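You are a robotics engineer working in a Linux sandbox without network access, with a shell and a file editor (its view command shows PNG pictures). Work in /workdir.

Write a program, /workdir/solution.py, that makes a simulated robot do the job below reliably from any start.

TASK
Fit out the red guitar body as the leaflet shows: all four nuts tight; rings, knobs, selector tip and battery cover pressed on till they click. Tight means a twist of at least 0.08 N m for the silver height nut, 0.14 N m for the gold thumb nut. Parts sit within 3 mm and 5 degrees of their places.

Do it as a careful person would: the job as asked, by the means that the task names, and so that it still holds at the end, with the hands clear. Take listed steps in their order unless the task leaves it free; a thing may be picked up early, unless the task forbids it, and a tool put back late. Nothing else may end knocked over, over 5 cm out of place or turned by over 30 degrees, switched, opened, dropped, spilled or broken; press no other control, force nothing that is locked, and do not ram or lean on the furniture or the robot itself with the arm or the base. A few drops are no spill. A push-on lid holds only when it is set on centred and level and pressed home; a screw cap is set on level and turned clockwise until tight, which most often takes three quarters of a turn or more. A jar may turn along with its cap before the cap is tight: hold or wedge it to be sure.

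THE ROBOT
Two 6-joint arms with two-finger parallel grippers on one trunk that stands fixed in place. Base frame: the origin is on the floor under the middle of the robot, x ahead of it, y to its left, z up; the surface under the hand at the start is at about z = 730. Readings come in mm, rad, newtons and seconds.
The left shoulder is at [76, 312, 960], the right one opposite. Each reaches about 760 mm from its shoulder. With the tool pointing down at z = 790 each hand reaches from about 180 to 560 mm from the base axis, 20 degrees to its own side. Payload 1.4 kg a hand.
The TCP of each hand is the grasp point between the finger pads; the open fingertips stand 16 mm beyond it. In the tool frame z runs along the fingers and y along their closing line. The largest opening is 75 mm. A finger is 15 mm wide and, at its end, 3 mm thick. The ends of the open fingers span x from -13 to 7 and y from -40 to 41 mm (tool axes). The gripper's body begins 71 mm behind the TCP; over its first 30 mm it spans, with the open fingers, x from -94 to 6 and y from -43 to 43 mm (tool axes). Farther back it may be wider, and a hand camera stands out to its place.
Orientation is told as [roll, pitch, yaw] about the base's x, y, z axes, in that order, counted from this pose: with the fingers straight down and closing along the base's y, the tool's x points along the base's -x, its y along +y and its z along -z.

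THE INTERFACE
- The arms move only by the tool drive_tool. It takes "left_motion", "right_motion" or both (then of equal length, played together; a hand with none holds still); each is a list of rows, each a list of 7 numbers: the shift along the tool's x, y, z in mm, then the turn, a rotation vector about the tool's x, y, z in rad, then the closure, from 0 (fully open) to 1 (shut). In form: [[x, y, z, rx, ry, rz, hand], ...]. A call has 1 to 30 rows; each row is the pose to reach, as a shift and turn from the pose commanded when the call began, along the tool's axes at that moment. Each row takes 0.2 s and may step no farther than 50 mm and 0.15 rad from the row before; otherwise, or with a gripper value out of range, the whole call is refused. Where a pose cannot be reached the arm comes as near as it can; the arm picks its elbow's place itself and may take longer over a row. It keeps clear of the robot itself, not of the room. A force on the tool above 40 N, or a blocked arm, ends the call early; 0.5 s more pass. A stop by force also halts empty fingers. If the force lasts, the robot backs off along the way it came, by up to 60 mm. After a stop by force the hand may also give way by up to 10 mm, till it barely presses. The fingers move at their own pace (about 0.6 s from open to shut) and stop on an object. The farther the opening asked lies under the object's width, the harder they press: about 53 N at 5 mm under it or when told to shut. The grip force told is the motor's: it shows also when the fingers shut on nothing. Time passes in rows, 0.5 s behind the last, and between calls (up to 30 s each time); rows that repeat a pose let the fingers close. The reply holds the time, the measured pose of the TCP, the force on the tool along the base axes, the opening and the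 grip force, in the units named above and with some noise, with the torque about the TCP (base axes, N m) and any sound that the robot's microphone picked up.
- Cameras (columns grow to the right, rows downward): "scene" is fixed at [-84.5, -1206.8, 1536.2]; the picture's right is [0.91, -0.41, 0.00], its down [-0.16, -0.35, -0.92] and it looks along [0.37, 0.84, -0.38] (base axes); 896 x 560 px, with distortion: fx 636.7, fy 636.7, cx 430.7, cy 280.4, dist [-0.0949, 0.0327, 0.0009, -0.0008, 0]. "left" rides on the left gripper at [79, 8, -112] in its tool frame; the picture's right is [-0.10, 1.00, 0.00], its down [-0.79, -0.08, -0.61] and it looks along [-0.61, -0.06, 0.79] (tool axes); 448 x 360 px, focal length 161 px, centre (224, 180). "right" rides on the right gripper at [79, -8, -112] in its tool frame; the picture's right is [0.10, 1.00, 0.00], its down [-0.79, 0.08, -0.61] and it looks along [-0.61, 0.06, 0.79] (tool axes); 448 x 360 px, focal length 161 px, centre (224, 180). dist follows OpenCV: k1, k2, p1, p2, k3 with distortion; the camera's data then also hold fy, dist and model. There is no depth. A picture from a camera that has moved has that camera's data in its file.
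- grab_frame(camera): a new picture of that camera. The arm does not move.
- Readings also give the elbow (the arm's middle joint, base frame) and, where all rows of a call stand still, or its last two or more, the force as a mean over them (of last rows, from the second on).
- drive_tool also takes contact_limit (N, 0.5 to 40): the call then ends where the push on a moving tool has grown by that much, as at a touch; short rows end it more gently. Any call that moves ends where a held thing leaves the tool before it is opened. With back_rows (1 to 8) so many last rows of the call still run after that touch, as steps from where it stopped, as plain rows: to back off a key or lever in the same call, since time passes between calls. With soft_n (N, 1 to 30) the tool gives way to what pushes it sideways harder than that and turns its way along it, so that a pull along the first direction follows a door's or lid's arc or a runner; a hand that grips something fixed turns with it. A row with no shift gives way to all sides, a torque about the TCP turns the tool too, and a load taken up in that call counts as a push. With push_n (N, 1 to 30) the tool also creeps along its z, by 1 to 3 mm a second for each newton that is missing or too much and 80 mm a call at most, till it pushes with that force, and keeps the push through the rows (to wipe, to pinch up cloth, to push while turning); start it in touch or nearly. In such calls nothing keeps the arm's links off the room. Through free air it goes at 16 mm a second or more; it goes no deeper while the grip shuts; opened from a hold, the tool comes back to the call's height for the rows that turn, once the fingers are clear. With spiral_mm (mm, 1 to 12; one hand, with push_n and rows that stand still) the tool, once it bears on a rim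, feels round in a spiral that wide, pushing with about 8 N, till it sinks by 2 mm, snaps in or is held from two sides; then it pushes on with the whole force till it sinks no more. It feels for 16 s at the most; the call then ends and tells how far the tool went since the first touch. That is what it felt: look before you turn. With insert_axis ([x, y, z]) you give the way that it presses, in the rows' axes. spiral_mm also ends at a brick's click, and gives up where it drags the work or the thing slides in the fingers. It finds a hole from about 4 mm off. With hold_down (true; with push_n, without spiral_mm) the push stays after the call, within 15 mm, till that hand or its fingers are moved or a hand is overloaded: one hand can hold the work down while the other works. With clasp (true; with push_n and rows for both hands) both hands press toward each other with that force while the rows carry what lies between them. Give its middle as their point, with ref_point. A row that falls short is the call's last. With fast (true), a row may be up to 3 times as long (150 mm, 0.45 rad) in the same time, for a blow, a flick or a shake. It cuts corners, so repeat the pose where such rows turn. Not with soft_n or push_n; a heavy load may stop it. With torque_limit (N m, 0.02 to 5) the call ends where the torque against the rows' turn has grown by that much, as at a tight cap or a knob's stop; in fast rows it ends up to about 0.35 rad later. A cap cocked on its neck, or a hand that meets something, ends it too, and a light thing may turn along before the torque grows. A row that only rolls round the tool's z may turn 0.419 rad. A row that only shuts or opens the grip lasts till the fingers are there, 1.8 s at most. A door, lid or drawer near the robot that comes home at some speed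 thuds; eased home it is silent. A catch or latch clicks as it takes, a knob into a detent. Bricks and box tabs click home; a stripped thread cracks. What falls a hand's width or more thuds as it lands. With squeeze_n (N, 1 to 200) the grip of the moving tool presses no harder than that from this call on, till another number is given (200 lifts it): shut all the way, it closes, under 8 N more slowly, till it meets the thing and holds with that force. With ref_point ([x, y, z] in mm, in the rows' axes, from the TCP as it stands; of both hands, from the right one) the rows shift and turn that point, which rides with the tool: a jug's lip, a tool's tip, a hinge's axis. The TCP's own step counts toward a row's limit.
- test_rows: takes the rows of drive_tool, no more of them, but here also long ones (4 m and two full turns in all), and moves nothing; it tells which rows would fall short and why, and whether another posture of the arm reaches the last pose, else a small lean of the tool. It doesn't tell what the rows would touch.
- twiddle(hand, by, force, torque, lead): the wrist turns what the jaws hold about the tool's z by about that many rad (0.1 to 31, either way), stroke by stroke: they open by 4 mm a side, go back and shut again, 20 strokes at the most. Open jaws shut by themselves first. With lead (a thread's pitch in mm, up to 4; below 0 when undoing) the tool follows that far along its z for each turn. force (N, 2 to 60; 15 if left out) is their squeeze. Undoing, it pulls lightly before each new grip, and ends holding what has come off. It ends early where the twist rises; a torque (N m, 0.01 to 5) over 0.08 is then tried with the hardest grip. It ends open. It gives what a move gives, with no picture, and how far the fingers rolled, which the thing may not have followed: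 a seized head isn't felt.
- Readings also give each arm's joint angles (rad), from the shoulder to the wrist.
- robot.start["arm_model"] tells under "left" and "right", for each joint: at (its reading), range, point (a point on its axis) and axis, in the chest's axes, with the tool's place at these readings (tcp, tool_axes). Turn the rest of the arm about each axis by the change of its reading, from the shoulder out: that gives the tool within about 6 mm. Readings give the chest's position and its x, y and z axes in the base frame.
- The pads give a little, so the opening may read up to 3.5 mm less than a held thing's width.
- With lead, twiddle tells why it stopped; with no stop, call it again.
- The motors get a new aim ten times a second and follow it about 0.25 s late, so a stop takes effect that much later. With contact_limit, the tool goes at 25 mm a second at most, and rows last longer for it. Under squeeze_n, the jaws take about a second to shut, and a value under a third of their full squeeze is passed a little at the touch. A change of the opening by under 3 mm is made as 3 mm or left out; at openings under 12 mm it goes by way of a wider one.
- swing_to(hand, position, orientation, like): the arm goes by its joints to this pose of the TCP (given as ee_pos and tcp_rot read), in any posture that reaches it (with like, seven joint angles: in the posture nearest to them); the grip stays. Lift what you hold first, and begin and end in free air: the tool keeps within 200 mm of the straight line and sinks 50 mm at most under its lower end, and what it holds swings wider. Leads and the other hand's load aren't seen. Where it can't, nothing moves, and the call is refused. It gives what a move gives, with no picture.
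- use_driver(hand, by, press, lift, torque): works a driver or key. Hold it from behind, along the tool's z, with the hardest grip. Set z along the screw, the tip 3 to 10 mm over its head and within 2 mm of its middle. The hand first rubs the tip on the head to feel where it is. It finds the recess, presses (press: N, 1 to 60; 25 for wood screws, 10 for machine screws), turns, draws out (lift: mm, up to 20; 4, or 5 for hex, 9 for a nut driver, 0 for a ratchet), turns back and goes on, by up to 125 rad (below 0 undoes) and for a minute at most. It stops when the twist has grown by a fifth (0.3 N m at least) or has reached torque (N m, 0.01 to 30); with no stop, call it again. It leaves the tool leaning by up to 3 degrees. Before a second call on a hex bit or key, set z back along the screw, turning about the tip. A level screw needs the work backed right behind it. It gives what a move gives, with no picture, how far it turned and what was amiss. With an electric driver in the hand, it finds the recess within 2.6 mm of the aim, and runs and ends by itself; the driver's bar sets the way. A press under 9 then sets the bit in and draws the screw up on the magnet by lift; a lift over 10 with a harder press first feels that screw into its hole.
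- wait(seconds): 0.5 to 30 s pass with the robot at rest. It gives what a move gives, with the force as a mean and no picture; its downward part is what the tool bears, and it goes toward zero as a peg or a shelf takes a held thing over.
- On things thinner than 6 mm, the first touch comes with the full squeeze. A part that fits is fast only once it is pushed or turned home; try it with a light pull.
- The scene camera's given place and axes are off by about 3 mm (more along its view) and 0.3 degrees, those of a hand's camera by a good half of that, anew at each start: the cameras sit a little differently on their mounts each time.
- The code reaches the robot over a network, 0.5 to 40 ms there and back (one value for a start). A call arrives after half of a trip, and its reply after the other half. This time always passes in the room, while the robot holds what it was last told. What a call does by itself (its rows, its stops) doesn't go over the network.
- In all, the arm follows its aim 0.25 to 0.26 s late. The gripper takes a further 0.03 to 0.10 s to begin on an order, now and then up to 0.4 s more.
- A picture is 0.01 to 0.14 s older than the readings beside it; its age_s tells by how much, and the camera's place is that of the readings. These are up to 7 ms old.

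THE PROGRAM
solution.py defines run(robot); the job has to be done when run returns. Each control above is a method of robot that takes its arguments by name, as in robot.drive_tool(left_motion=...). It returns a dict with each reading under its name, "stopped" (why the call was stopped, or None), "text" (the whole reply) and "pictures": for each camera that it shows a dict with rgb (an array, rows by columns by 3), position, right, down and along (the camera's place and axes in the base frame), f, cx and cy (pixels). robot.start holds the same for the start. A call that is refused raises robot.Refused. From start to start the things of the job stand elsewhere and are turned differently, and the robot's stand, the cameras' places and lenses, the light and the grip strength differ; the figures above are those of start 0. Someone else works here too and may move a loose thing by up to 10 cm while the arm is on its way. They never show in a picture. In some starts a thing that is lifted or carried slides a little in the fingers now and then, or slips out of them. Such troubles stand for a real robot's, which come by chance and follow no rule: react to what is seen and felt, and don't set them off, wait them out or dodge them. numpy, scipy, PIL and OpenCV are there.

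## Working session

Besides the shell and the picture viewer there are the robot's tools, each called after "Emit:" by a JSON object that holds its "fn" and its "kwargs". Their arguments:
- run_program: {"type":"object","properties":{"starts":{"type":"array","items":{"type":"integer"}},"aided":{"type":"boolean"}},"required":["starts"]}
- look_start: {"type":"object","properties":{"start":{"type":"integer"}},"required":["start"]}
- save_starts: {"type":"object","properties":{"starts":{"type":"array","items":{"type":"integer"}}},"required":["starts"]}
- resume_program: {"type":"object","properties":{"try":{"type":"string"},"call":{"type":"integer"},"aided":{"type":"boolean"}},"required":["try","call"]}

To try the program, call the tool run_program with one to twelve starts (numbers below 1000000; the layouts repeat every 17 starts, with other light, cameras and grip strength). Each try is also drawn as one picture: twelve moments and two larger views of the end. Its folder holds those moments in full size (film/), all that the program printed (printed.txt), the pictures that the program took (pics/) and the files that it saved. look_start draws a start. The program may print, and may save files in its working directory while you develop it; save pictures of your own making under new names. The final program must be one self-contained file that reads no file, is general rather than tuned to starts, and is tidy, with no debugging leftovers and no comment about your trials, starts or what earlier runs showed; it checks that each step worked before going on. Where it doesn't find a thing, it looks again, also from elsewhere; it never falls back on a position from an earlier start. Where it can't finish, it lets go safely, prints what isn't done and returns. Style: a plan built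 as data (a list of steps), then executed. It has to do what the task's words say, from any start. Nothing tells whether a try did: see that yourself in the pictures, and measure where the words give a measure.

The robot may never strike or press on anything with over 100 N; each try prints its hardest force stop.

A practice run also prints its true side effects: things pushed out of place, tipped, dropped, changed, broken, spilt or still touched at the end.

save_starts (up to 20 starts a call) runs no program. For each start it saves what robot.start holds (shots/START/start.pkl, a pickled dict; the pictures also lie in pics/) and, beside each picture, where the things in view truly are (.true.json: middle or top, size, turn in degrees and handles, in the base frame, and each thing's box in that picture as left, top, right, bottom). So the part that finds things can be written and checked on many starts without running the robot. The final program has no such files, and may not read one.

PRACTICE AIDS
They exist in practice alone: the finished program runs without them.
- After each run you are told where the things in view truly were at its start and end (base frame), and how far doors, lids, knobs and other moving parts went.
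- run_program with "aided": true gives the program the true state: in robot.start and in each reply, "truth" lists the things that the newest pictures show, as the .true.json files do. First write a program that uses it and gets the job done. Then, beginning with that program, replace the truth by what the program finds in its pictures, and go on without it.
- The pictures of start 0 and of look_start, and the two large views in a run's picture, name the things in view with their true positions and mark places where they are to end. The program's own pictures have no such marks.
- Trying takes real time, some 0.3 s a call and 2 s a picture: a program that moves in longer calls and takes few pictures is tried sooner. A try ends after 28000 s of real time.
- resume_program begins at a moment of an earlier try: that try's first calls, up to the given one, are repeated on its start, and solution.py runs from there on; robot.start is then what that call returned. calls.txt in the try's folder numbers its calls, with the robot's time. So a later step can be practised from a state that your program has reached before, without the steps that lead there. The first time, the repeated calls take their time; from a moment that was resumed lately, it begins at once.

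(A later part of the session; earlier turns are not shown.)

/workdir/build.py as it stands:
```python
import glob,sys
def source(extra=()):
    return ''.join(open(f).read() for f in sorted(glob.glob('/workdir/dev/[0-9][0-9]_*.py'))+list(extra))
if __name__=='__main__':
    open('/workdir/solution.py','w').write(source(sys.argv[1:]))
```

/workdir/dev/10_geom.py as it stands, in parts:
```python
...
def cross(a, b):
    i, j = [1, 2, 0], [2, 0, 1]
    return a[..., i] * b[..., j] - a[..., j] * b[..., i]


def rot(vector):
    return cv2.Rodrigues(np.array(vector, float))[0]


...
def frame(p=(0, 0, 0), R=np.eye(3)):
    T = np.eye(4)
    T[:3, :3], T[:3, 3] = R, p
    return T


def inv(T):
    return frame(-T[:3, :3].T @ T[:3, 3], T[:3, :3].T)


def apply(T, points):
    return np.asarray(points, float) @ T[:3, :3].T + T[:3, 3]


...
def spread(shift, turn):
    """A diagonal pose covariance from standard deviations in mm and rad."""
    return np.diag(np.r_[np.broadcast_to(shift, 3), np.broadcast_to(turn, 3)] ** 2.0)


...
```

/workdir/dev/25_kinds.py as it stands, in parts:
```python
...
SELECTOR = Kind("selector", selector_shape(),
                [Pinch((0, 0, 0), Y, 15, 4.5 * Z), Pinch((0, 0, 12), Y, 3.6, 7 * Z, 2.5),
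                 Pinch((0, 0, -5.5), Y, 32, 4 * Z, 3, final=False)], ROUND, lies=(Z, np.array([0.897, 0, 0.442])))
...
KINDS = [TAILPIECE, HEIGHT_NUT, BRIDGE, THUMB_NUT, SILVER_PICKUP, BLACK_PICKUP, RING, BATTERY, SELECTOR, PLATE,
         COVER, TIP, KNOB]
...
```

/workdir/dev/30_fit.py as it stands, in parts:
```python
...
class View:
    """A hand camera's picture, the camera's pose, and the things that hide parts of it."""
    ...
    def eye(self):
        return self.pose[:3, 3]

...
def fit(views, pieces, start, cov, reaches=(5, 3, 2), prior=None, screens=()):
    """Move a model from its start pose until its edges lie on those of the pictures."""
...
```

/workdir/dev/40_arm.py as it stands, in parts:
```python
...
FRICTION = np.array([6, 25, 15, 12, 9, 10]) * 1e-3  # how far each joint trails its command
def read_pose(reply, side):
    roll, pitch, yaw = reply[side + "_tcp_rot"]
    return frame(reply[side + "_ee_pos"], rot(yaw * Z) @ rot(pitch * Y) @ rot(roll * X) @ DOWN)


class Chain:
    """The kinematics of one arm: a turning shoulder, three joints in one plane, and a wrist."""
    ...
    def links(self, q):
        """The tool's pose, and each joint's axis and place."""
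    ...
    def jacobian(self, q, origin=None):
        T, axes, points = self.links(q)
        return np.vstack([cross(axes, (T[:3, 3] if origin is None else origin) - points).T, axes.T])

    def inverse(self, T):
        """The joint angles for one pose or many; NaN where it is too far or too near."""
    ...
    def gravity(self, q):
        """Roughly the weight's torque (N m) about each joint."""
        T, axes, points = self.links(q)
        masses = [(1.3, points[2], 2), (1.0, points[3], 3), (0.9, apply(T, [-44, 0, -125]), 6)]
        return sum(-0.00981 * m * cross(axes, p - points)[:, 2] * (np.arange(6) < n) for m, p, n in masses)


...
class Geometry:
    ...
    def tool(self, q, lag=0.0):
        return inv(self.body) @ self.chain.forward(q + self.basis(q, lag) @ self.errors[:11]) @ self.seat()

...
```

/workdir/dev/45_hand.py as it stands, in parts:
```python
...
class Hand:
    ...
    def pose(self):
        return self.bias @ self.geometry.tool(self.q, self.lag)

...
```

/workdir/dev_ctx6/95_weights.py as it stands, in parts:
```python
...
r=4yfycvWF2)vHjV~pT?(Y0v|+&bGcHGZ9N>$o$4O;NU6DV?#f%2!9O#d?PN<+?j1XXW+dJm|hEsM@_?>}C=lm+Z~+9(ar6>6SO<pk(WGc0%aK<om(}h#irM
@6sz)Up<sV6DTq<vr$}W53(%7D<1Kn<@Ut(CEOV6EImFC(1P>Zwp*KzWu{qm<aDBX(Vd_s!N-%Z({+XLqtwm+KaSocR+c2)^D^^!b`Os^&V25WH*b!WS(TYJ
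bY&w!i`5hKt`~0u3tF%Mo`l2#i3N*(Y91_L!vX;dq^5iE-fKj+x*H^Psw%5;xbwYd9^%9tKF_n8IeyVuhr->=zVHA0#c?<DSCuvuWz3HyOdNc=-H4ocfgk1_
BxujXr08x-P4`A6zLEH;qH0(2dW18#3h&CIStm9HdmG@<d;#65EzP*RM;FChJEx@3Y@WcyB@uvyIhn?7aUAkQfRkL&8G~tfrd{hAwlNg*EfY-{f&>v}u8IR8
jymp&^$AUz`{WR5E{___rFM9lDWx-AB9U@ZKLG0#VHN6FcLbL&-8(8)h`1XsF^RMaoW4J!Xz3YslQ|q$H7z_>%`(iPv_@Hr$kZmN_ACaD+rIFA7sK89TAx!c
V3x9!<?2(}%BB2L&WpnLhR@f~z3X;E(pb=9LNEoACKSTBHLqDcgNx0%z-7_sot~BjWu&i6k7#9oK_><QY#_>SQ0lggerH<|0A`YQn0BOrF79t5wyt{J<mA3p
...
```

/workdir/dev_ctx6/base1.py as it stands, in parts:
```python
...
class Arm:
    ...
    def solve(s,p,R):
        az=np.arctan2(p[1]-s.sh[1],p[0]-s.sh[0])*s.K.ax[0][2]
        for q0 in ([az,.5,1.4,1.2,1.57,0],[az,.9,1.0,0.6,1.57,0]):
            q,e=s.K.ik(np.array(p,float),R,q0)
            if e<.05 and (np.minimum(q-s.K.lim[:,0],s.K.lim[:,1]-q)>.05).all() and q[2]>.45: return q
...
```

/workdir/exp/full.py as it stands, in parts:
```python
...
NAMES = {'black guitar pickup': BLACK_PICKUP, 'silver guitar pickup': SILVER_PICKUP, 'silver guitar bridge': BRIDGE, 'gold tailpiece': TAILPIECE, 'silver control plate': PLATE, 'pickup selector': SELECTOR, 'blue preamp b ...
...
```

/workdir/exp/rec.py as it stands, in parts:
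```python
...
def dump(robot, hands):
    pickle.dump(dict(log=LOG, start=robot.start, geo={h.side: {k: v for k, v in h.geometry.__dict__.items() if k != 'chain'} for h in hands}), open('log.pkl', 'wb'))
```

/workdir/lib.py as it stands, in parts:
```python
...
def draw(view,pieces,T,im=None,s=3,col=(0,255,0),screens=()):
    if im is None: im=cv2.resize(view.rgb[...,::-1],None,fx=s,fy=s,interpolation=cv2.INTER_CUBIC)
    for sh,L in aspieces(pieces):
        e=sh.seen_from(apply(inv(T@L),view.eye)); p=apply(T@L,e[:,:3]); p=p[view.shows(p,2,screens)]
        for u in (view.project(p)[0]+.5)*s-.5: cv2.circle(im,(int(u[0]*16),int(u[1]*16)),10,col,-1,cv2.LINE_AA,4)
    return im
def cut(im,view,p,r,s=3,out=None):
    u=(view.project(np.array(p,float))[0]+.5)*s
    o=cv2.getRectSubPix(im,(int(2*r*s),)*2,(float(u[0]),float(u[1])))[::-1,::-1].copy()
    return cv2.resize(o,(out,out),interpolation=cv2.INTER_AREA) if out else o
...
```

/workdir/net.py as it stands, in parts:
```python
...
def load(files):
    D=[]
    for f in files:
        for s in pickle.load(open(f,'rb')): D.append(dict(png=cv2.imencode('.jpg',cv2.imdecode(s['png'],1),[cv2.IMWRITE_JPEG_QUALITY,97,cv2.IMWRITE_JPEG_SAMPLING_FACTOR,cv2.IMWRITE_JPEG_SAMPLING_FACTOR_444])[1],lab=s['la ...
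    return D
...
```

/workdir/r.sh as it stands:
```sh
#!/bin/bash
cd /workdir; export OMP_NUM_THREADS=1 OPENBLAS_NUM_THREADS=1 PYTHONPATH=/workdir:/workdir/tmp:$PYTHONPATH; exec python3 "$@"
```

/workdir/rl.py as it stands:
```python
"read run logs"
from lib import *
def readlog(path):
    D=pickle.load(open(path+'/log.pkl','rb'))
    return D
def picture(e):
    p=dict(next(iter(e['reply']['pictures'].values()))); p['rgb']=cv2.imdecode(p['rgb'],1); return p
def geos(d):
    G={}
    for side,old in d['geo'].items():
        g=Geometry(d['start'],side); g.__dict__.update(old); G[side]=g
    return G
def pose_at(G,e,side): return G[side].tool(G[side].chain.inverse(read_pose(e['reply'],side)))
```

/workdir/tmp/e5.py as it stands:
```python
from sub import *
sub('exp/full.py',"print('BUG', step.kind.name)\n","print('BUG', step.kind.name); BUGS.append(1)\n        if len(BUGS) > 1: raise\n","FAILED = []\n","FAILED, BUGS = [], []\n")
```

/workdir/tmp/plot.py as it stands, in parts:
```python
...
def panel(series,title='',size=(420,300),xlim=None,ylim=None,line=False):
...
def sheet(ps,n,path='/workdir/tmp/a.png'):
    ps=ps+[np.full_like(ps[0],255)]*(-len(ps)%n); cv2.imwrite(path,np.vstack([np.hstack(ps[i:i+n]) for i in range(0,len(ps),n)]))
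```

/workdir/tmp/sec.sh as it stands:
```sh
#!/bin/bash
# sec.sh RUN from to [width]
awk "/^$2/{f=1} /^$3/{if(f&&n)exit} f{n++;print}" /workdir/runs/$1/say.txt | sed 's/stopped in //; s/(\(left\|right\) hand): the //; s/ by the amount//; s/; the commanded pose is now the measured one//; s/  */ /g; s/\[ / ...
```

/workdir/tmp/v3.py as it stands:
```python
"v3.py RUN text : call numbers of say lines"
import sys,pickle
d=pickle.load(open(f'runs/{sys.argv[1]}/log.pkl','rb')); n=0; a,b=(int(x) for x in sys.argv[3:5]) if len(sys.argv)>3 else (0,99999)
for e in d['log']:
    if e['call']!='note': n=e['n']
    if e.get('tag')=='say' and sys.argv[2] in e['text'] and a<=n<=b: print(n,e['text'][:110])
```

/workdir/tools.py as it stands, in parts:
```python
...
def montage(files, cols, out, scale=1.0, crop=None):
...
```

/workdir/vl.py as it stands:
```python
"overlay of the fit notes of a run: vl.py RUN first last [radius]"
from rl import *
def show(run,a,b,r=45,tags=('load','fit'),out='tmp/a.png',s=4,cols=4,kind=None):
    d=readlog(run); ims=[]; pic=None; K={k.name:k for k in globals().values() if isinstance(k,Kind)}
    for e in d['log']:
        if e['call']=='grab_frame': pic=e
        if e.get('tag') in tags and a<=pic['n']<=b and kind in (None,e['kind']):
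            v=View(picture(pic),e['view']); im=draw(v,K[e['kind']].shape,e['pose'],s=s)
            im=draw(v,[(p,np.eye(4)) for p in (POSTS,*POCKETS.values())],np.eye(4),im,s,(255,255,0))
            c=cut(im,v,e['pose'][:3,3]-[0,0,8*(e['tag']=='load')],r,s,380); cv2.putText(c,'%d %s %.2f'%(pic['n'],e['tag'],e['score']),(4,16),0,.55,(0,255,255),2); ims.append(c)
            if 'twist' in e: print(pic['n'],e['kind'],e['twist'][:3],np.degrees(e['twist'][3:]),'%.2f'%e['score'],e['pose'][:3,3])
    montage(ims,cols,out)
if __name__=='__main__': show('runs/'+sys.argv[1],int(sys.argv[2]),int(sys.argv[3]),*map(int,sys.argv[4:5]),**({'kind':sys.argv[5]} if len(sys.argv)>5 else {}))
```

```bash
cd /workdir && cat > tmp/w8.py <<'E'
"all drive calls: commanded joint paths, start and end readings"
from rl import *
out=[]
for run in sys.argv[1:]:
    d=readlog('runs/'+run); C={s:Chain(d['start'],s) for s in('left','right')}; cmd={s:read_pose(d['start'],s) for s in C}; q={s:C[s].inverse(cmd[s]) for s in C}; step=''
    for e in d['log']:
        if e.get('tag')=='say' and not e['text'].startswith(' '): step=e['text'].split(' t ')[0]
        if e['call']=='swing_to': s=e['args']['hand']; cmd[s]=read_pose({s+'_ee_pos':e['args']['position'],s+'_tcp_rot':e['args']['orientation']},s); q[s]=C[s].inverse(read_pose(e['reply'],s))
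        if e['call']=='drive_tool':
            s='left' if 'left_motion' in e['args'] else 'right'; R=e['args'][s+'_motion']; r=e['reply']; c=C[s]
            path=c.inverse(np.array([cmd[s]]+[cmd[s]@frame(x[:3],rot(np.array(x[3:6]))) for x in R])); cmd[s]=cmd[s]@frame(R[-1][:3],rot(np.array(R[-1][3:6])))
            q1=c.inverse(read_pose(r,s)); out.append(dict(run=run,n=e['n'],s=s,path=path,q0=q[s],q1=q1,g=c.gravity(q1),J=c.jacobian(q1)[:3],stop=bool(r['stopped']),step=step,t=r['t'],F=r[s+'_ft_force'],M=r[s+'_wrist_torque'],w=r[s+'_width'],cl=R[-1][6])); q[s]=q1
pickle.dump(out,open('tmp/w8.pkl','wb')); print(len(out))
E
./r.sh tmp/w8.py 023_start64 023_start71 023_start75 && cat > tmp/w9.py <<'E'
from rl import *
from plot import *
D=pickle.load(open('tmp/w8.pkl','rb')); S=[]
for i,c in enumerate(D):
    p=c['path']
    if len(p)>=11 and not c['stop']:
        a=(p[-9:-1:2,1]-p[-1,1])/FRICTION[1]
        if abs(a[0]/1.1+a[1])<.05 and a[0]>1 and abs(a[2]+.9*a[1])<.05: c['amp']=-a[1]; c['i']=i; S.append(c)
print(len(S))
lag=np.array([c['path'][-1]-c['q1'] for c in S])*1e3; mv=np.array([c['q1']-c['q0'] for c in S])*1e3; g=np.array([c['g'] for c in S]); amp=np.array([c['amp'] for c in S]); run=np.array([c['run']+c['s'] for c in S])
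P=[]
for j in(1,2,3):
    P.append(panel([(np.clip(mv[abs(amp-a)<.03,j],-80,80),lag[abs(amp-a)<.03,j]) for a in(1,1.1,1.3,1.4)],'j%d move vs lag'%(j+1),ylim=(-20,20)))
    P.append(panel([(g[run==r,j],lag[run==r,j]) for r in np.unique(run)],'j%d gravity vs lag'%(j+1),ylim=(-20,20)))
    P.append(panel([(np.array([c['q1'][j] for c in S])[run==r],lag[run==r,j]) for r in np.unique(run)],'j%d q vs lag'%(j+1),ylim=(-20,20)))
sheet(P,3); print(lag.mean(0),lag.std(0))
for a in(1,1.1,1.3,1.4): m=abs(amp-a)<.03; print(a,m.sum(),lag[m].mean(0),lag[m].std(0))
E
./r.sh tmp/w9.py
```

```text
6925
2040
[-0.11 -4.08 -5.17 -1.2   1.3  -0.28] [1.22 5.32 6.71 5.94 3.33 1.69]
1 685 [-0.03 -2.14 -3.42 -2.74  1.86 -0.43] [1.13 5.77 5.01 6.66 3.19 1.58]
1.1 861 [-0.17 -4.8  -4.92 -1.23  1.67 -0.25] [1.3  4.28 6.36 4.86 3.53 1.74]
1.3 463 [-0.13 -5.7  -8.01  0.88 -0.13 -0.14] [1.2  5.56 8.32 5.96 2.72 1.73]
1.4 31 [-0.2  -2.41 -8.69  2.4  -0.29  0.05] [0.94 3.98 6.88 4.47 2.12 1.38]
```

View /workdir/tmp/a.png

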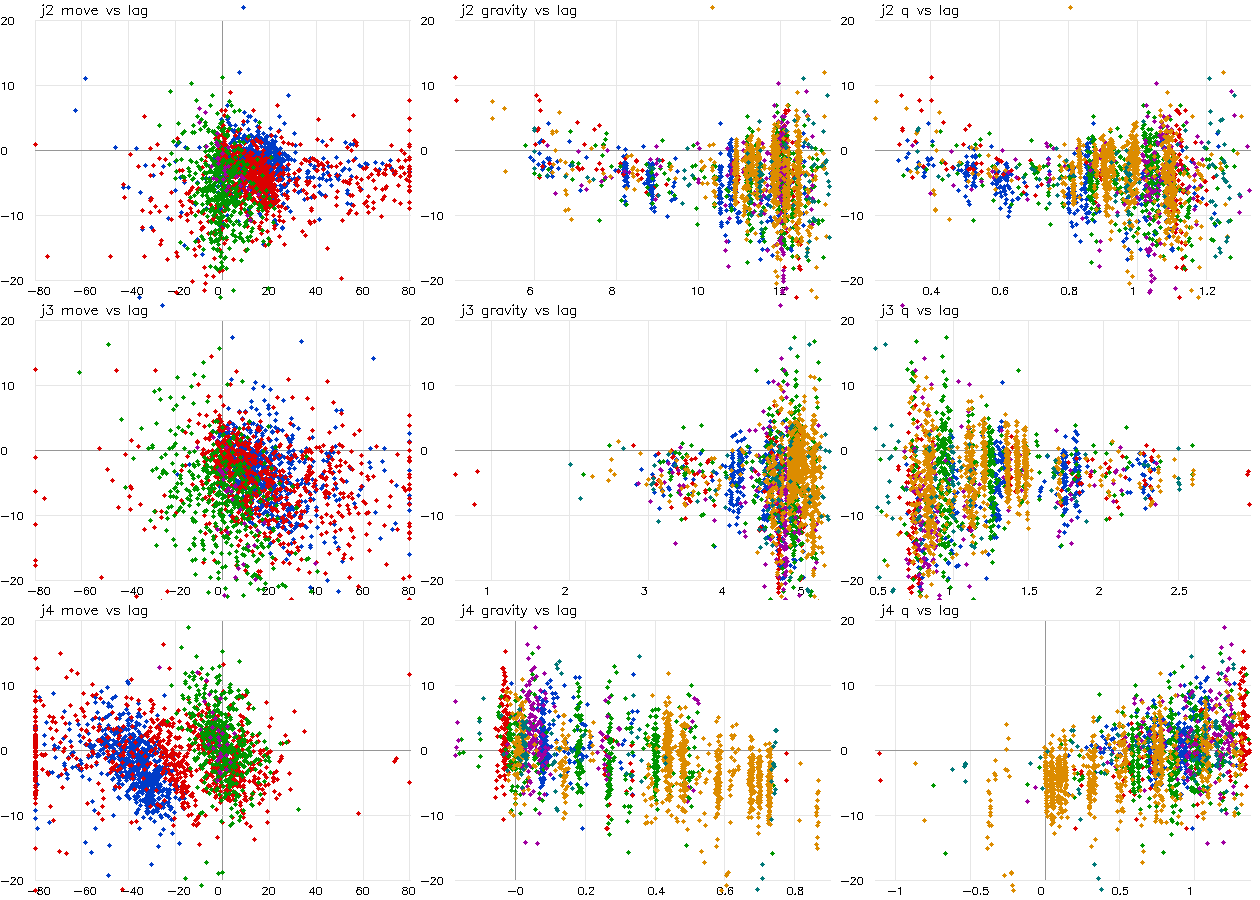

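```bash
cd /workdir && cat > tmp/w10.py <<'E'
from rl import *
from plot import *
D=pickle.load(open('tmp/w8.pkl','rb')); P=[]
# noise of IK angles: grip calls with open fingers in the air
N=np.array([np.r_[c['q1'][2],(c['q1']-c['q0'])*1e3] for c in D if len(c['path'])==2 and c['cl']<.5 and c['w']>30])
for lo,hi in((.4,.9),(.9,1.3),(1.3,3)): m=(N[:,0]>lo)&(N[:,0]<hi); print(lo,m.sum(),1.48*np.median(abs(N[m,1:]),0)/2**.5)
for j in range(1,5):
    ser={}
    for c in D:
        p=c['path'][:,j]
        if len(p)<5 or c['stop'] or 15<c['w']<22 and 'nut' in c['step'] and c['cl']>.99: continue
        d=np.diff(p); s=np.sign(p[-1]-p[1]); mv=c['q1'][j]-c['q0'][j]
        if abs(d[-2:]).max()<1e-4 and (d[1:]*s>-1e-4).all() and mv*s>.012: ser.setdefault(c['run']+c['s'],[]).append((c['g'][j],(p[-1]-c['q1'][j])*1e3,mv*1e3))
    P.append(panel([np.array(v).T[:2] for v in ser.values()],'j%d gravity vs lag after one-way move'%(j+1),size=(600,330),ylim=(-50,50)))
    a=np.vstack(list(ser.values()))
    for s in(1,-1):
        b=a[a[:,2]*s>0]; x=np.polyfit(abs(b[:,0]),b[:,1],1); print(j+1,s,len(b),x,1.48*np.median(abs(b[:,1]-np.polyval(x,abs(b[:,0])))))
sheet(P,2)
E
./r.sh tmp/w10.py
```

```text
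0.4 28 [0.53 0.77 1.42 0.87 0.42 0.59]
0.9 21 [0.39 0.43 0.85 0.85 0.06 0.28]
1.3 25 [0.28 0.3  0.44 0.43 0.12 0.35]
2 1 253 [ 2.35 -0.78] 5.806678711044528
2 -1 769 [-2.19 -5.57] 3.665374227344986
3 1 437 [0.29 9.06] 5.296852085509452
3 -1 676 [  1.14 -19.3 ] 7.16518284801815
4 1 815 [4.66 9.16] 6.31386886168809
4 -1 317 [-12.32  -8.06] 4.920288984519088
5 1 260 [35.87  9.85] 2.7099824944452147
5 -1 239 [-37.61  -9.56] 3.5154834548836225
```

View /workdir/tmp/a.png

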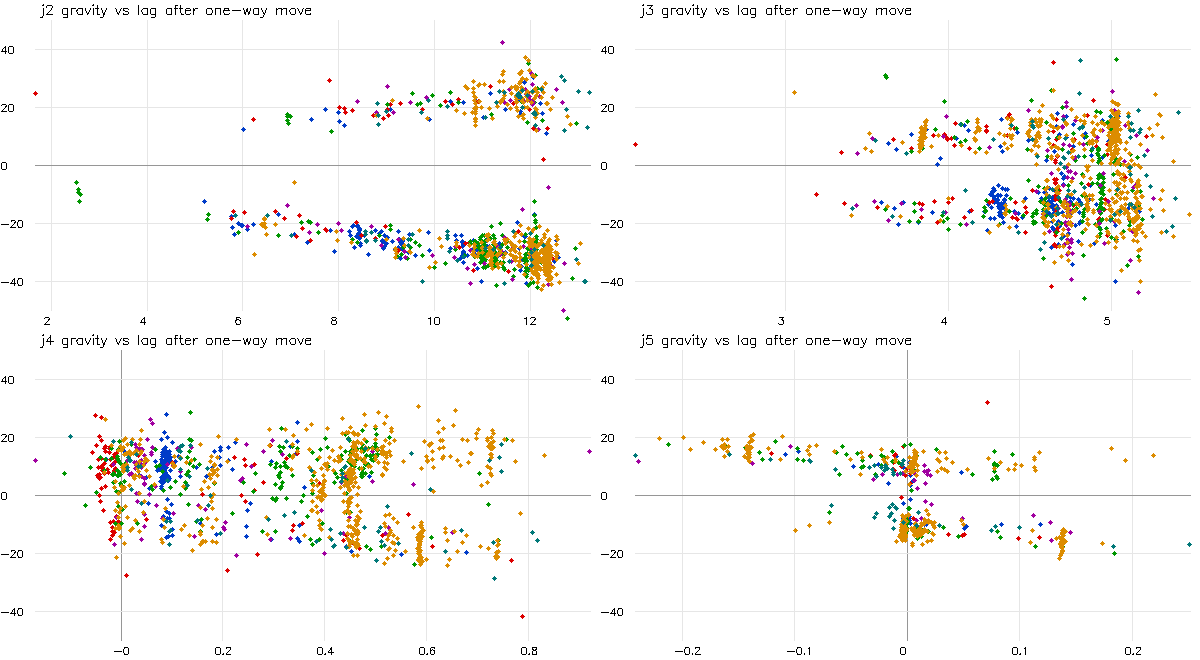

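```bash
cd /workdir && cat > tmp/dyn.py <<'E'
"a small dynamic model of the arm's joints with friction, fitted to the logged calls"
from rl import *
from scipy.optimize import least_squares
K=np.array([80,80,80,10,10,10.])
def inertia(c,q):
    T,axes,points=c.links(q); M=np.zeros((6,6))
    for m,p,n in[(1.3,points[2],2),(1.0,points[3],3),(0.9,apply(T,[-44,0,-125]),6)]:
        J=(cross(axes,p-points)*(np.arange(6)<n)[:,None]).T/1e3; M+=m*J.T@J
    return M
X0=dict(tau=.12,scale=1,D1=5,D2=5,D3=5,D4=1.5,I1=.05,I4=.01,a1=.45,a2=.2,a3=.3,a4=.1,a5=.1,a6=.1,b2=.18,b3=.18,b4=.15,b5=.2,e2=.025,e3=.06,e4=.06,st=1.0,vs=.01)
def simulate(P,paths,lens,q0,M,g,dt=.0125,trace=False):
    "paths (n,rows+1,6) padded; all relative"
    n=len(q0); Minv=np.linalg.inv(M*P['scale']+np.diag([P['I1']]*3+[P['I4']]*3)+dt*np.diag([P['D1'],P['D2'],P['D3']]+[P['D4']]*3)); Mi=M*P['scale']+np.diag([P['I1']]*3+[P['I4']]*3)
    Fc=np.array([P['a%d'%j] for j in range(1,7)])+np.array([0,P['b2'],P['b3'],P['b4'],P['b5'],0])*abs(g); sag=np.array([0,P['e2'],P['e3'],P['e4'],P['e4'],0])*g
    q=q0.copy(); v=np.zeros((n,6)); f=np.zeros((n,6)); c=paths[:,0].copy(); out=np.zeros((n,6)); end=np.round((lens*.2+.5)/dt).astype(int); dg=np.einsum('nii->ni',Minv); tr=[]
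    for k in range(end.max()):
        if k%8==0:
            r=min((k//8+1)/2,paths.shape[1]-1); i=int(r); aim=paths[:,i] if r==i else (paths[:,i]+paths[:,i+1])/2
        c+=(aim-c)*(1-np.exp(-dt/P['tau']))
        lim=Fc*(1+(P['st']-1)*np.exp(-(v/P['vs'])**2))*dt
        u=np.einsum('nij,nj->ni',Minv,np.einsum('nij,nj->ni',Mi,v)+dt*(K*(c-q)+sag)+f)
        for _ in range(2):
            for j in range(6):
                new=np.clip(f[:,j]-u[:,j]/dg[:,j],-lim[:,j],lim[:,j]); u+=Minv[:,:,j]*(new-f[:,j])[:,None]; f[:,j]=new
        v=u; q+=v*dt; m=end==k+1; out[m]=q[m]
        if trace: tr.append(q.copy())
    return (out,np.array(tr)) if trace else out
def pack(S):
    L=np.array([len(c['path'])-1 for c in S]); return np.array([np.vstack([c['path']]+[c['path'][-1:]]*(L.max()-l)) for c,l in zip(S,L)]),L,np.array([c['q0'] for c in S]),np.array([c['M'] for c in S]),np.array([c['g'] for c in S])
if __name__=='__main__':
    D=pickle.load(open('tmp/w8.pkl','rb')); d=readlog('runs/023_start64'); C={s:Chain(d['start'],s) for s in('left','right')}
    S=[c for c in D if not c['stop'] and 5<=len(c['path'])<=14 and abs(c['q1']-c['q0']).max()<.3 and (c['cl']<.9 or len(c['path'])>=11 and len(c['path'])!=13 and 'nut' not in c['step'])]
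    print(len(S)); S=S[::len(S)//900]
    for c in S: c['M']=inertia(C[c['s']],c['q1'])
    A=pack(S); q1=np.array([c['q1'] for c in S]); J=np.array([c['J'] for c in S]); names=[k for k in X0 if k!='vs']
    def res(x):
        e=simulate({**X0,**dict(zip(names,np.exp(x)))},*A)-q1; return np.c_[np.einsum('nij,nj->ni',J,e),e*200]
    x=np.log([X0[k] for k in names]); e=res(x); print('start',1.48*np.median(abs(e),0),flush=True)
    r=least_squares(lambda y:np.r_[res(y).ravel(),(y-x)*2],x,loss='soft_l1',diff_step=None,max_nfev=9,x_scale=1,jac=lambda y:np.array([(np.r_[res(y+h).ravel(),(y+h-x)*2]-b)/.04 for b in[np.r_[res(y).ravel(),(y-x)*2]] for h in np.eye(len(y))*.04]).T)
    e=res(r.x); P={**X0,**dict(zip(names,np.exp(r.x).round(3)))}; print({k:float(v) for k,v in P.items()}); print(1.48*np.median(abs(e),0)); pickle.dump(P,open('tmp/dyn.pkl','wb'))
    L=A[1]; lag=np.array([c['path'][-1] for c in S])-q1; m=L>=10; print('shakes',1.48*np.median(abs(e[m]),0),'plain',np.einsum('nij,nj->ni',J,lag-lag[m].mean(0))[m].std(0)); print('one-way',1.48*np.median(abs(e[~m]),0))
E
time ./r.sh tmp/dyn.py
```

```text
2559
start [1.3  0.88 1.87 0.29 0.69 1.06 1.44 0.32 0.36]
{'tau': 0.083, 'scale': 2.166, 'D1': 9.605, 'D2': 9.905, 'D3': 13.825, 'D4': 0.73, 'I1': 0.049, 'I4': 0.005, 'a1': 0.514, 'a2': 0.965, 'a3': 0.234, 'a4': 0.124, 'a5': 0.134, 'a6': 0.131, 'b2': 0.133, 'b3': 0.197, 'b4': 0.059, 'b5': 0.213, 'e2': 0.028, 'e3': 0.07, 'e4': 0.001, 'st': 0.799, 'vs': 0.01}
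[0.93 0.75 1.66 0.27 0.65 1.07 0.81 0.3  0.35]
shakes [0.95 0.73 1.78 0.25 0.59 0.96 0.72 0.29 0.31] plain [1.2  0.94 2.79]
one-way [0.92 0.89 1.33 0.31 0.8  1.41 1.14 0.34 0.49]
real	0m18.653s
user	0m18.507s
sys	0m0.104s
```

```bash
cd /workdir && cat > tmp/dyn2.py <<'E'
from dyn import *
P=pickle.load(open('tmp/dyn.pkl','rb')); D=pickle.load(open('tmp/w8.pkl','rb')); d=readlog('runs/023_start64'); C={s:Chain(d['start'],s) for s in('left','right')}
rng=np.random.default_rng(0); S=[c for c in D if 11<=len(c['path'])<=13 and c['q1'][2]>.5]; S=[S[i] for i in rng.choice(len(S),500)]
q1=np.array([c['q1'] for c in S]); g=np.array([c['g'] for c in S]); M=np.array([inertia(C[c['s']],c['q1']) for c in S]); J6=np.array([C[c['s']].jacobian(c['q1']) for c in S]); J=J6[:,:3]
band=(np.array([P['a%d'%j] for j in range(1,7)])+np.array([0,P['b2'],P['b3'],P['b4'],P['b5'],0])*abs(g))/K; print(band.mean(0)*1e3)
tw=np.c_[rng.normal(size=(500,2))*1.5,rng.choice([0,10,12.],500)+rng.normal(size=500)*2,rng.normal(size=(500,3))*.008]; q0=q1+np.linalg.solve(J6,tw[...,None])[...,0]
g_sim=g*(1+.25*rng.normal(size=g.shape)); trim=-np.array([0,P['e2'],P['e3'],P['e4'],P['e4'],0])*g/K
import dyn
def test(name,amps,B,sign=[1,1,-1,1,1,1],ff=1):
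    n=2; line=np.array([q0+(q1-q0)*t for t in(.5,1)]); rows=list(line+ff*B*np.clip((q1-q0)/.002,-1,1))+[q1+a*B*sign for a in amps]+[q1]
    paths=np.array([q0]+rows).transpose(1,0,2)+trim[:,None]
    Q=dict(P); Q['e2'],Q['e3'],Q['e4']=P['e2']*1,P['e3'],P['e4']
    out,tr=simulate(Q,paths,np.full(500,len(rows)),q0,M,g_sim,trace=True); 
    sagerr=np.array([0,P['e2'],P['e3'],P['e4'],P['e4'],0])*(g_sim-g)/K
    e=np.einsum('nij,nj->ni',J,out-q1-sagerr); ex=np.einsum('nij,tnj->tni',J,tr[45:]-q1)
    print('%-26s rows %2d mean %s sd %s | low %.1f side %.1f'%(name,len(rows),e.mean(0),e.std(0),np.percentile(ex[...,2].min(0),10),np.percentile(np.linalg.norm(ex[...,:2],axis=2).max(0),90)))
alt=lambda a,b,n,k:np.repeat(np.linspace(a,b,n)*(-1.)**np.arange(n),k)
test('now',np.repeat([1.1,-1,.9,-.8],2),FRICTION+0*band); test('now1.3',1.3*np.repeat([1.1,-1,.9,-.8],2),FRICTION+0*band); test('none',[],band)
for a,b,n,k in[(1.1,.8,4,2),(1.4,.9,4,2),(1.4,.8,6,2),(1.3,.7,8,2),(2,1,8,1),(2.5,1.2,8,1),(2.5,1,10,1),(3,1,10,1),(2.2,1,12,1),(2.6,1,14,1),(2,1.2,10,1)]:
    for sg in([1,1,-1,1,1,1],[1,1,-1,-1,1,1],[1,1,1,1,1,1])[:1+2*(n==10 and a==2.5)]: test('%s %s'%((a,b,n,k),sg[2:4]),alt(a,b,n,k),band,sg)
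E
time ./r.sh tmp/dyn2.py
```

```text
[ 6.43 30.8  14.56 14.36 14.71 13.1 ]
now                        rows 11 mean [-0.01 -0.06  0.49] sd [0.81 0.64 2.49] | low -3.2 side 2.6
now1.3                     rows 11 mean [-0.16  0.2  -0.52] sd [0.55 0.48 1.33] | low -4.1 side 2.8
none                       rows  3 mean [ 0.73 -0.19  2.55] sd [1.26 0.82 3.05] | low -1.2 side 2.7
(1.1, 0.8, 4, 2) [-1, 1]   rows 11 mean [ 0.04 -0.02 -0.18] sd [0.65 0.36 1.29] | low -3.8 side 2.9
(1.4, 0.9, 4, 2) [-1, 1]   rows 11 mean [ 0.01 -0.03 -0.27] sd [0.47 0.27 1.04] | low -7.3 side 3.3
(1.4, 0.8, 6, 2) [-1, 1]   rows 15 mean [ 0.02  0.02 -0.19] sd [0.33 0.19 0.67] | low -7.3 side 3.3
(1.3, 0.7, 8, 2) [-1, 1]   rows 19 mean [ 0.02 -0.01 -0.2 ] sd [0.33 0.19 0.63] | low -6.0 side 3.1
(2, 1, 8, 1) [-1, 1]       rows 11 mean [-0.39 -0.09 -1.86] sd [0.78 0.44 1.52] | low -7.7 side 3.5
(2.5, 1.2, 8, 1) [-1, 1]   rows 11 mean [-0.36 -0.05 -1.62] sd [0.6  0.34 1.4 ] | low -11.2 side 4.2
(2.5, 1, 10, 1) [-1, 1]    rows 13 mean [-0.32 -0.04 -1.5 ] sd [0.56 0.31 1.29] | low -11.1 side 4.2
(2.5, 1, 10, 1) [-1, -1]   rows 13 mean [-0.25 -0.07 -1.39] sd [0.54 0.31 1.27] | low -9.4 side 7.2
(2.5, 1, 10, 1) [1, 1]     rows 13 mean [-1.11  0.15 -2.49] sd [0.53 0.44 1.35] | low -16.8 side 9.3
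(3, 1, 10, 1) [-1, 1]      rows 13 mean [-0.26 -0.   -1.08] sd [0.4  0.23 1.08] | low -14.7 side 5.0
(2.2, 1, 12, 1) [-1, 1]    rows 15 mean [-0.27 -0.04 -1.38] sd [0.59 0.32 1.23] | low -9.2 side 3.8
(2.6, 1, 14, 1) [-1, 1]    rows 17 mean [-0.19  0.03 -0.86] sd [0.36 0.21 0.93] | low -11.8 side 4.4
(2, 1.2, 10, 1) [-1, 1]    rows 13 mean [-0.27 -0.05 -1.33] sd [0.65 0.36 1.29] | low -7.6 side 3.5
real	0m2.693s
user	0m2.413s
sys	0m0.137s
```

```bash
cd /workdir && for r in 023_start64 023_start71 023_start75; do echo $r; tmp/sec.sh $r "selector t [0-9]" "control" 150 | grep -v "plan \|load" | head -14; done; python3 tmp/v3.py 023_start64 "width" 1300 1441;  python3 tmp/v3.py 023_start71 "width" 1678 1744
```

```text
023_start64
selector t 2821 call 1300 real 1637 cpu 173
 seen [1.0] [0.81] [111.5 -183.9 -13.9] T5 err [0.2 0.2 1.1] trueT 0
 seen [0.93, 0.83] [0.79, 0.81] [111.5 -183.8 -15. ] T0 err [0.2 0.3 0. ] trueT 0
 right tilt 0 final False opening 33 miss [0.5 0.9 0.5]
 width 29.8 of 15.0
 TROUBLE the selector did not lie between the fingers as planned | 
 seen [1.01] [0.8] [111.8 -184.1 -15. ] T0 err [0.4 0. 0. ] trueT 0
 seen [0.96, 1.0] [0.8, 0.77] [112.2 -183.8 -15. ] T0 err [0.8 0.3 0. ] trueT 0
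 right tilt 0 final True opening 33 miss [-0.7 -0.6 0.3]
 width 24.3 of 15.0
 TROUBLE the selector did not lie between the fingers as planned | 
 seen [0.94] [0.83] [115.9 -183.5 -15. ] T0 err [0.5 -0.4 0. ] trueT 0
 seen [0.91, 0.92] [0.82, 0.79] [116. -183.3 -15. ] T0 err [0.6 -0.2 0. ] trueT 0
 right tilt 0 final True opening 33 miss [0.5 -0.1 -0.6]
023_start71
selector t 3722 call 1678 real 2237 cpu 261
 seen [1.29] [0.84] [277.5 39.1 -15. ] T0 err [0.2 1.2 0. ] trueT 0
 seen [1.2, 0.74] [0.84, 0.74] [277. 38.7 -15. ] T0 err [-0.3 0.8 0. ] trueT 0
 right tilt 0 final True opening 33 miss [-0.2 -0.8 -0.1]
 width 23.8 of 15.0
 TROUBLE the selector did not lie between the fingers as planned | 
 seen [1.22] [0.81] [276.6 38. -15. ] T0 err [-0.8 0.1 0. ] trueT 0
 seen [1.21, 0.94] [0.81, 0.79] [276.8 38. -15. ] T0 err [-0.6 0.1 0. ] trueT 0
 right tilt 0 final True opening 33 miss [-0.2 1.3 2.8]
 width 14.5 of 15.0
 fitting at tilt 0 lift 0.0
 dab 0 aim [0. 0.] top 16.0 landed [0.4 -0.8 15.3] now [-0. -0.3 7.9]
 sink left -0.9 z 18.8 F [0.6, 0.1, -1.1] w 14.5
 inspect 0.87 n 99 like 0.74 off [0. -0.3 4.1 1.2 -0.2 0. ] true [60.3 -79.1 5. ] yaw -22.0 T 0
023_start75
selector t 8975 call 4182 real 4888 cpu 694
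 seen [0.95] [0.78] [318.8 18.7 -15. ] T0 err [0.4 -0.2 0. ] trueT 0
 seen [0.88, 1.02] [0.78, 0.82] [319.1 18.5 -15. ] T0 err [0.7 -0.4 0. ] trueT 0
 right tilt 0 final True opening 33 miss [-0.7 -0.2 1.6]
 width 14.0 of 15.0
 fitting at tilt 0 lift 0.0
 dab 0 aim [0. 0.] top 16.0 landed [0.3 -1.3 15.8] now [1.2 -2.5 7.3]
 sink left 1.3 z 19.1 F [-0.2, -0.9, -0.7] w 14.0
 inspect 0.90 n 98 like 0.82 off [0.4 -0.2 3.5 0.8 -0.6 0.1] true [62.3 -76.1 5. ] yaw -123.0 T 0
 inspect 0.85 n 200 like 0.91 off [1. 0.1 2.1 0.8 -0.6 0. ] true [62.3 -76.1 5. ] yaw -123.0 T 0
1311   width 29.8 of 15.0
1326   width 24.3 of 15.0
1343   width 24.3 of 15.0
1690   width 23.8 of 15.0
1706   width 14.5 of 15.0
```

```bash
cd /workdir && cat > tmp/w11.py <<'E'
"w11 RUN kind r calls..: crops of a loose part with the model at its true place"
from vl import *
exec(open('exp/full.py').read().split('\n')[4])
run,kn,r=sys.argv[1],sys.argv[2],int(sys.argv[3]); want=list(map(int,sys.argv[4:])); d=readlog('runs/'+run); G=geos(d); kind=next(k for k in KINDS if k.name==kn); ims=[]; raw=[]
for e in d['log']:
    if e['call'] in('drive_tool','swing_to'): last=e['reply']
    if e['call']=='grab_frame' and want and e['n']>=want[0]:
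        want.pop(0); s=e['args']['camera']; g=G[s]; T=g.tool(g.chain.inverse(read_pose(last,s))); v=View(picture(e),T@g.mount); b=g.body
        B=frame([1.35,.9,0])@inv(frame([467+50*round((b[0,3]-467)/50),42+50*round((b[1,3]-42)/50),778],rot(-np.pi/2*Z)))
        p=min((apply(B,t['centre']) for t in e['reply']['truth'] if NAMES.get(t['name']) is kind),key=lambda p:np.linalg.norm(p-T[:3,3]))
        f=fit([v],kind.shape,frame(p),spread([2,2,.1],[.001]*3),(5,3,2)); print(e['n'],p,f.pose[:3,3],f.score)
        raw.append(cut(cv2.resize(v.rgb[...,::-1],None,fx=5,fy=5,interpolation=cv2.INTER_CUBIC),v,p,r,5,400)); ims.append(cut(draw(v,kind.shape,f.pose,None,5),v,p,r,5,400))
montage(raw+ims,len(raw),'tmp/a.png')
E
sed -i 's/split(.\\n.)\[4\]/split("\\n")[4]/' tmp/w11.py; grep -n "^NAMES" exp/full.py | cut -c1-20; ./r.sh tmp/w11.py 023_start71 selector 30 1679 1683 1710; ./r.sh - <<'E'
from lib import *
g=SELECTOR.grasps
for i in np.flatnonzero(g.lean==0): print(g.pinch[i],g.poses[i][:3,3],g.cost[i].round(2))
E
```

```text
5:NAMES = {'black gu
1682 [277.35  37.9  -15.  ] [279.99  38.44 -14.99] 0.8432165396031889
1685 [277.35  37.9  -15.  ] [281.23  38.05 -15.01] 0.7479823830498341
1711 [ 64.35 -83.1   37.  ] [ 67.3  -83.59  37.01] 0.6696325860920865
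0 [1. 0. 0.] 0.89
0 [ 1.  0. 11.] 0.89
0 [ 1.  0. 15.] 1.47
0 [ 4.  0. 16.] 1.81
1 [ 1.  0. 23.] 3.19
1 [ 1.  0. 27.] 3.51
1 [ 1.  0. 31.] 4.4
1 [ 4.  0. 28.] 3.66
2 [-7.   0.  -5.5] 4.03
2 [-3.   0.  -5.5] 4.02
2 [ 1.   0.  -5.5] 4.0
2 [ 1.   0.  -2.5] 4.0
2 [1.  0.  1.5] 4.0
2 [1.  0.  5.5] 4.0
2 [1.  0.  9.5] 4.62
2 [2.  0.  4.5] 4.0
2 [ 4.   0.  10.5] 5.05
```

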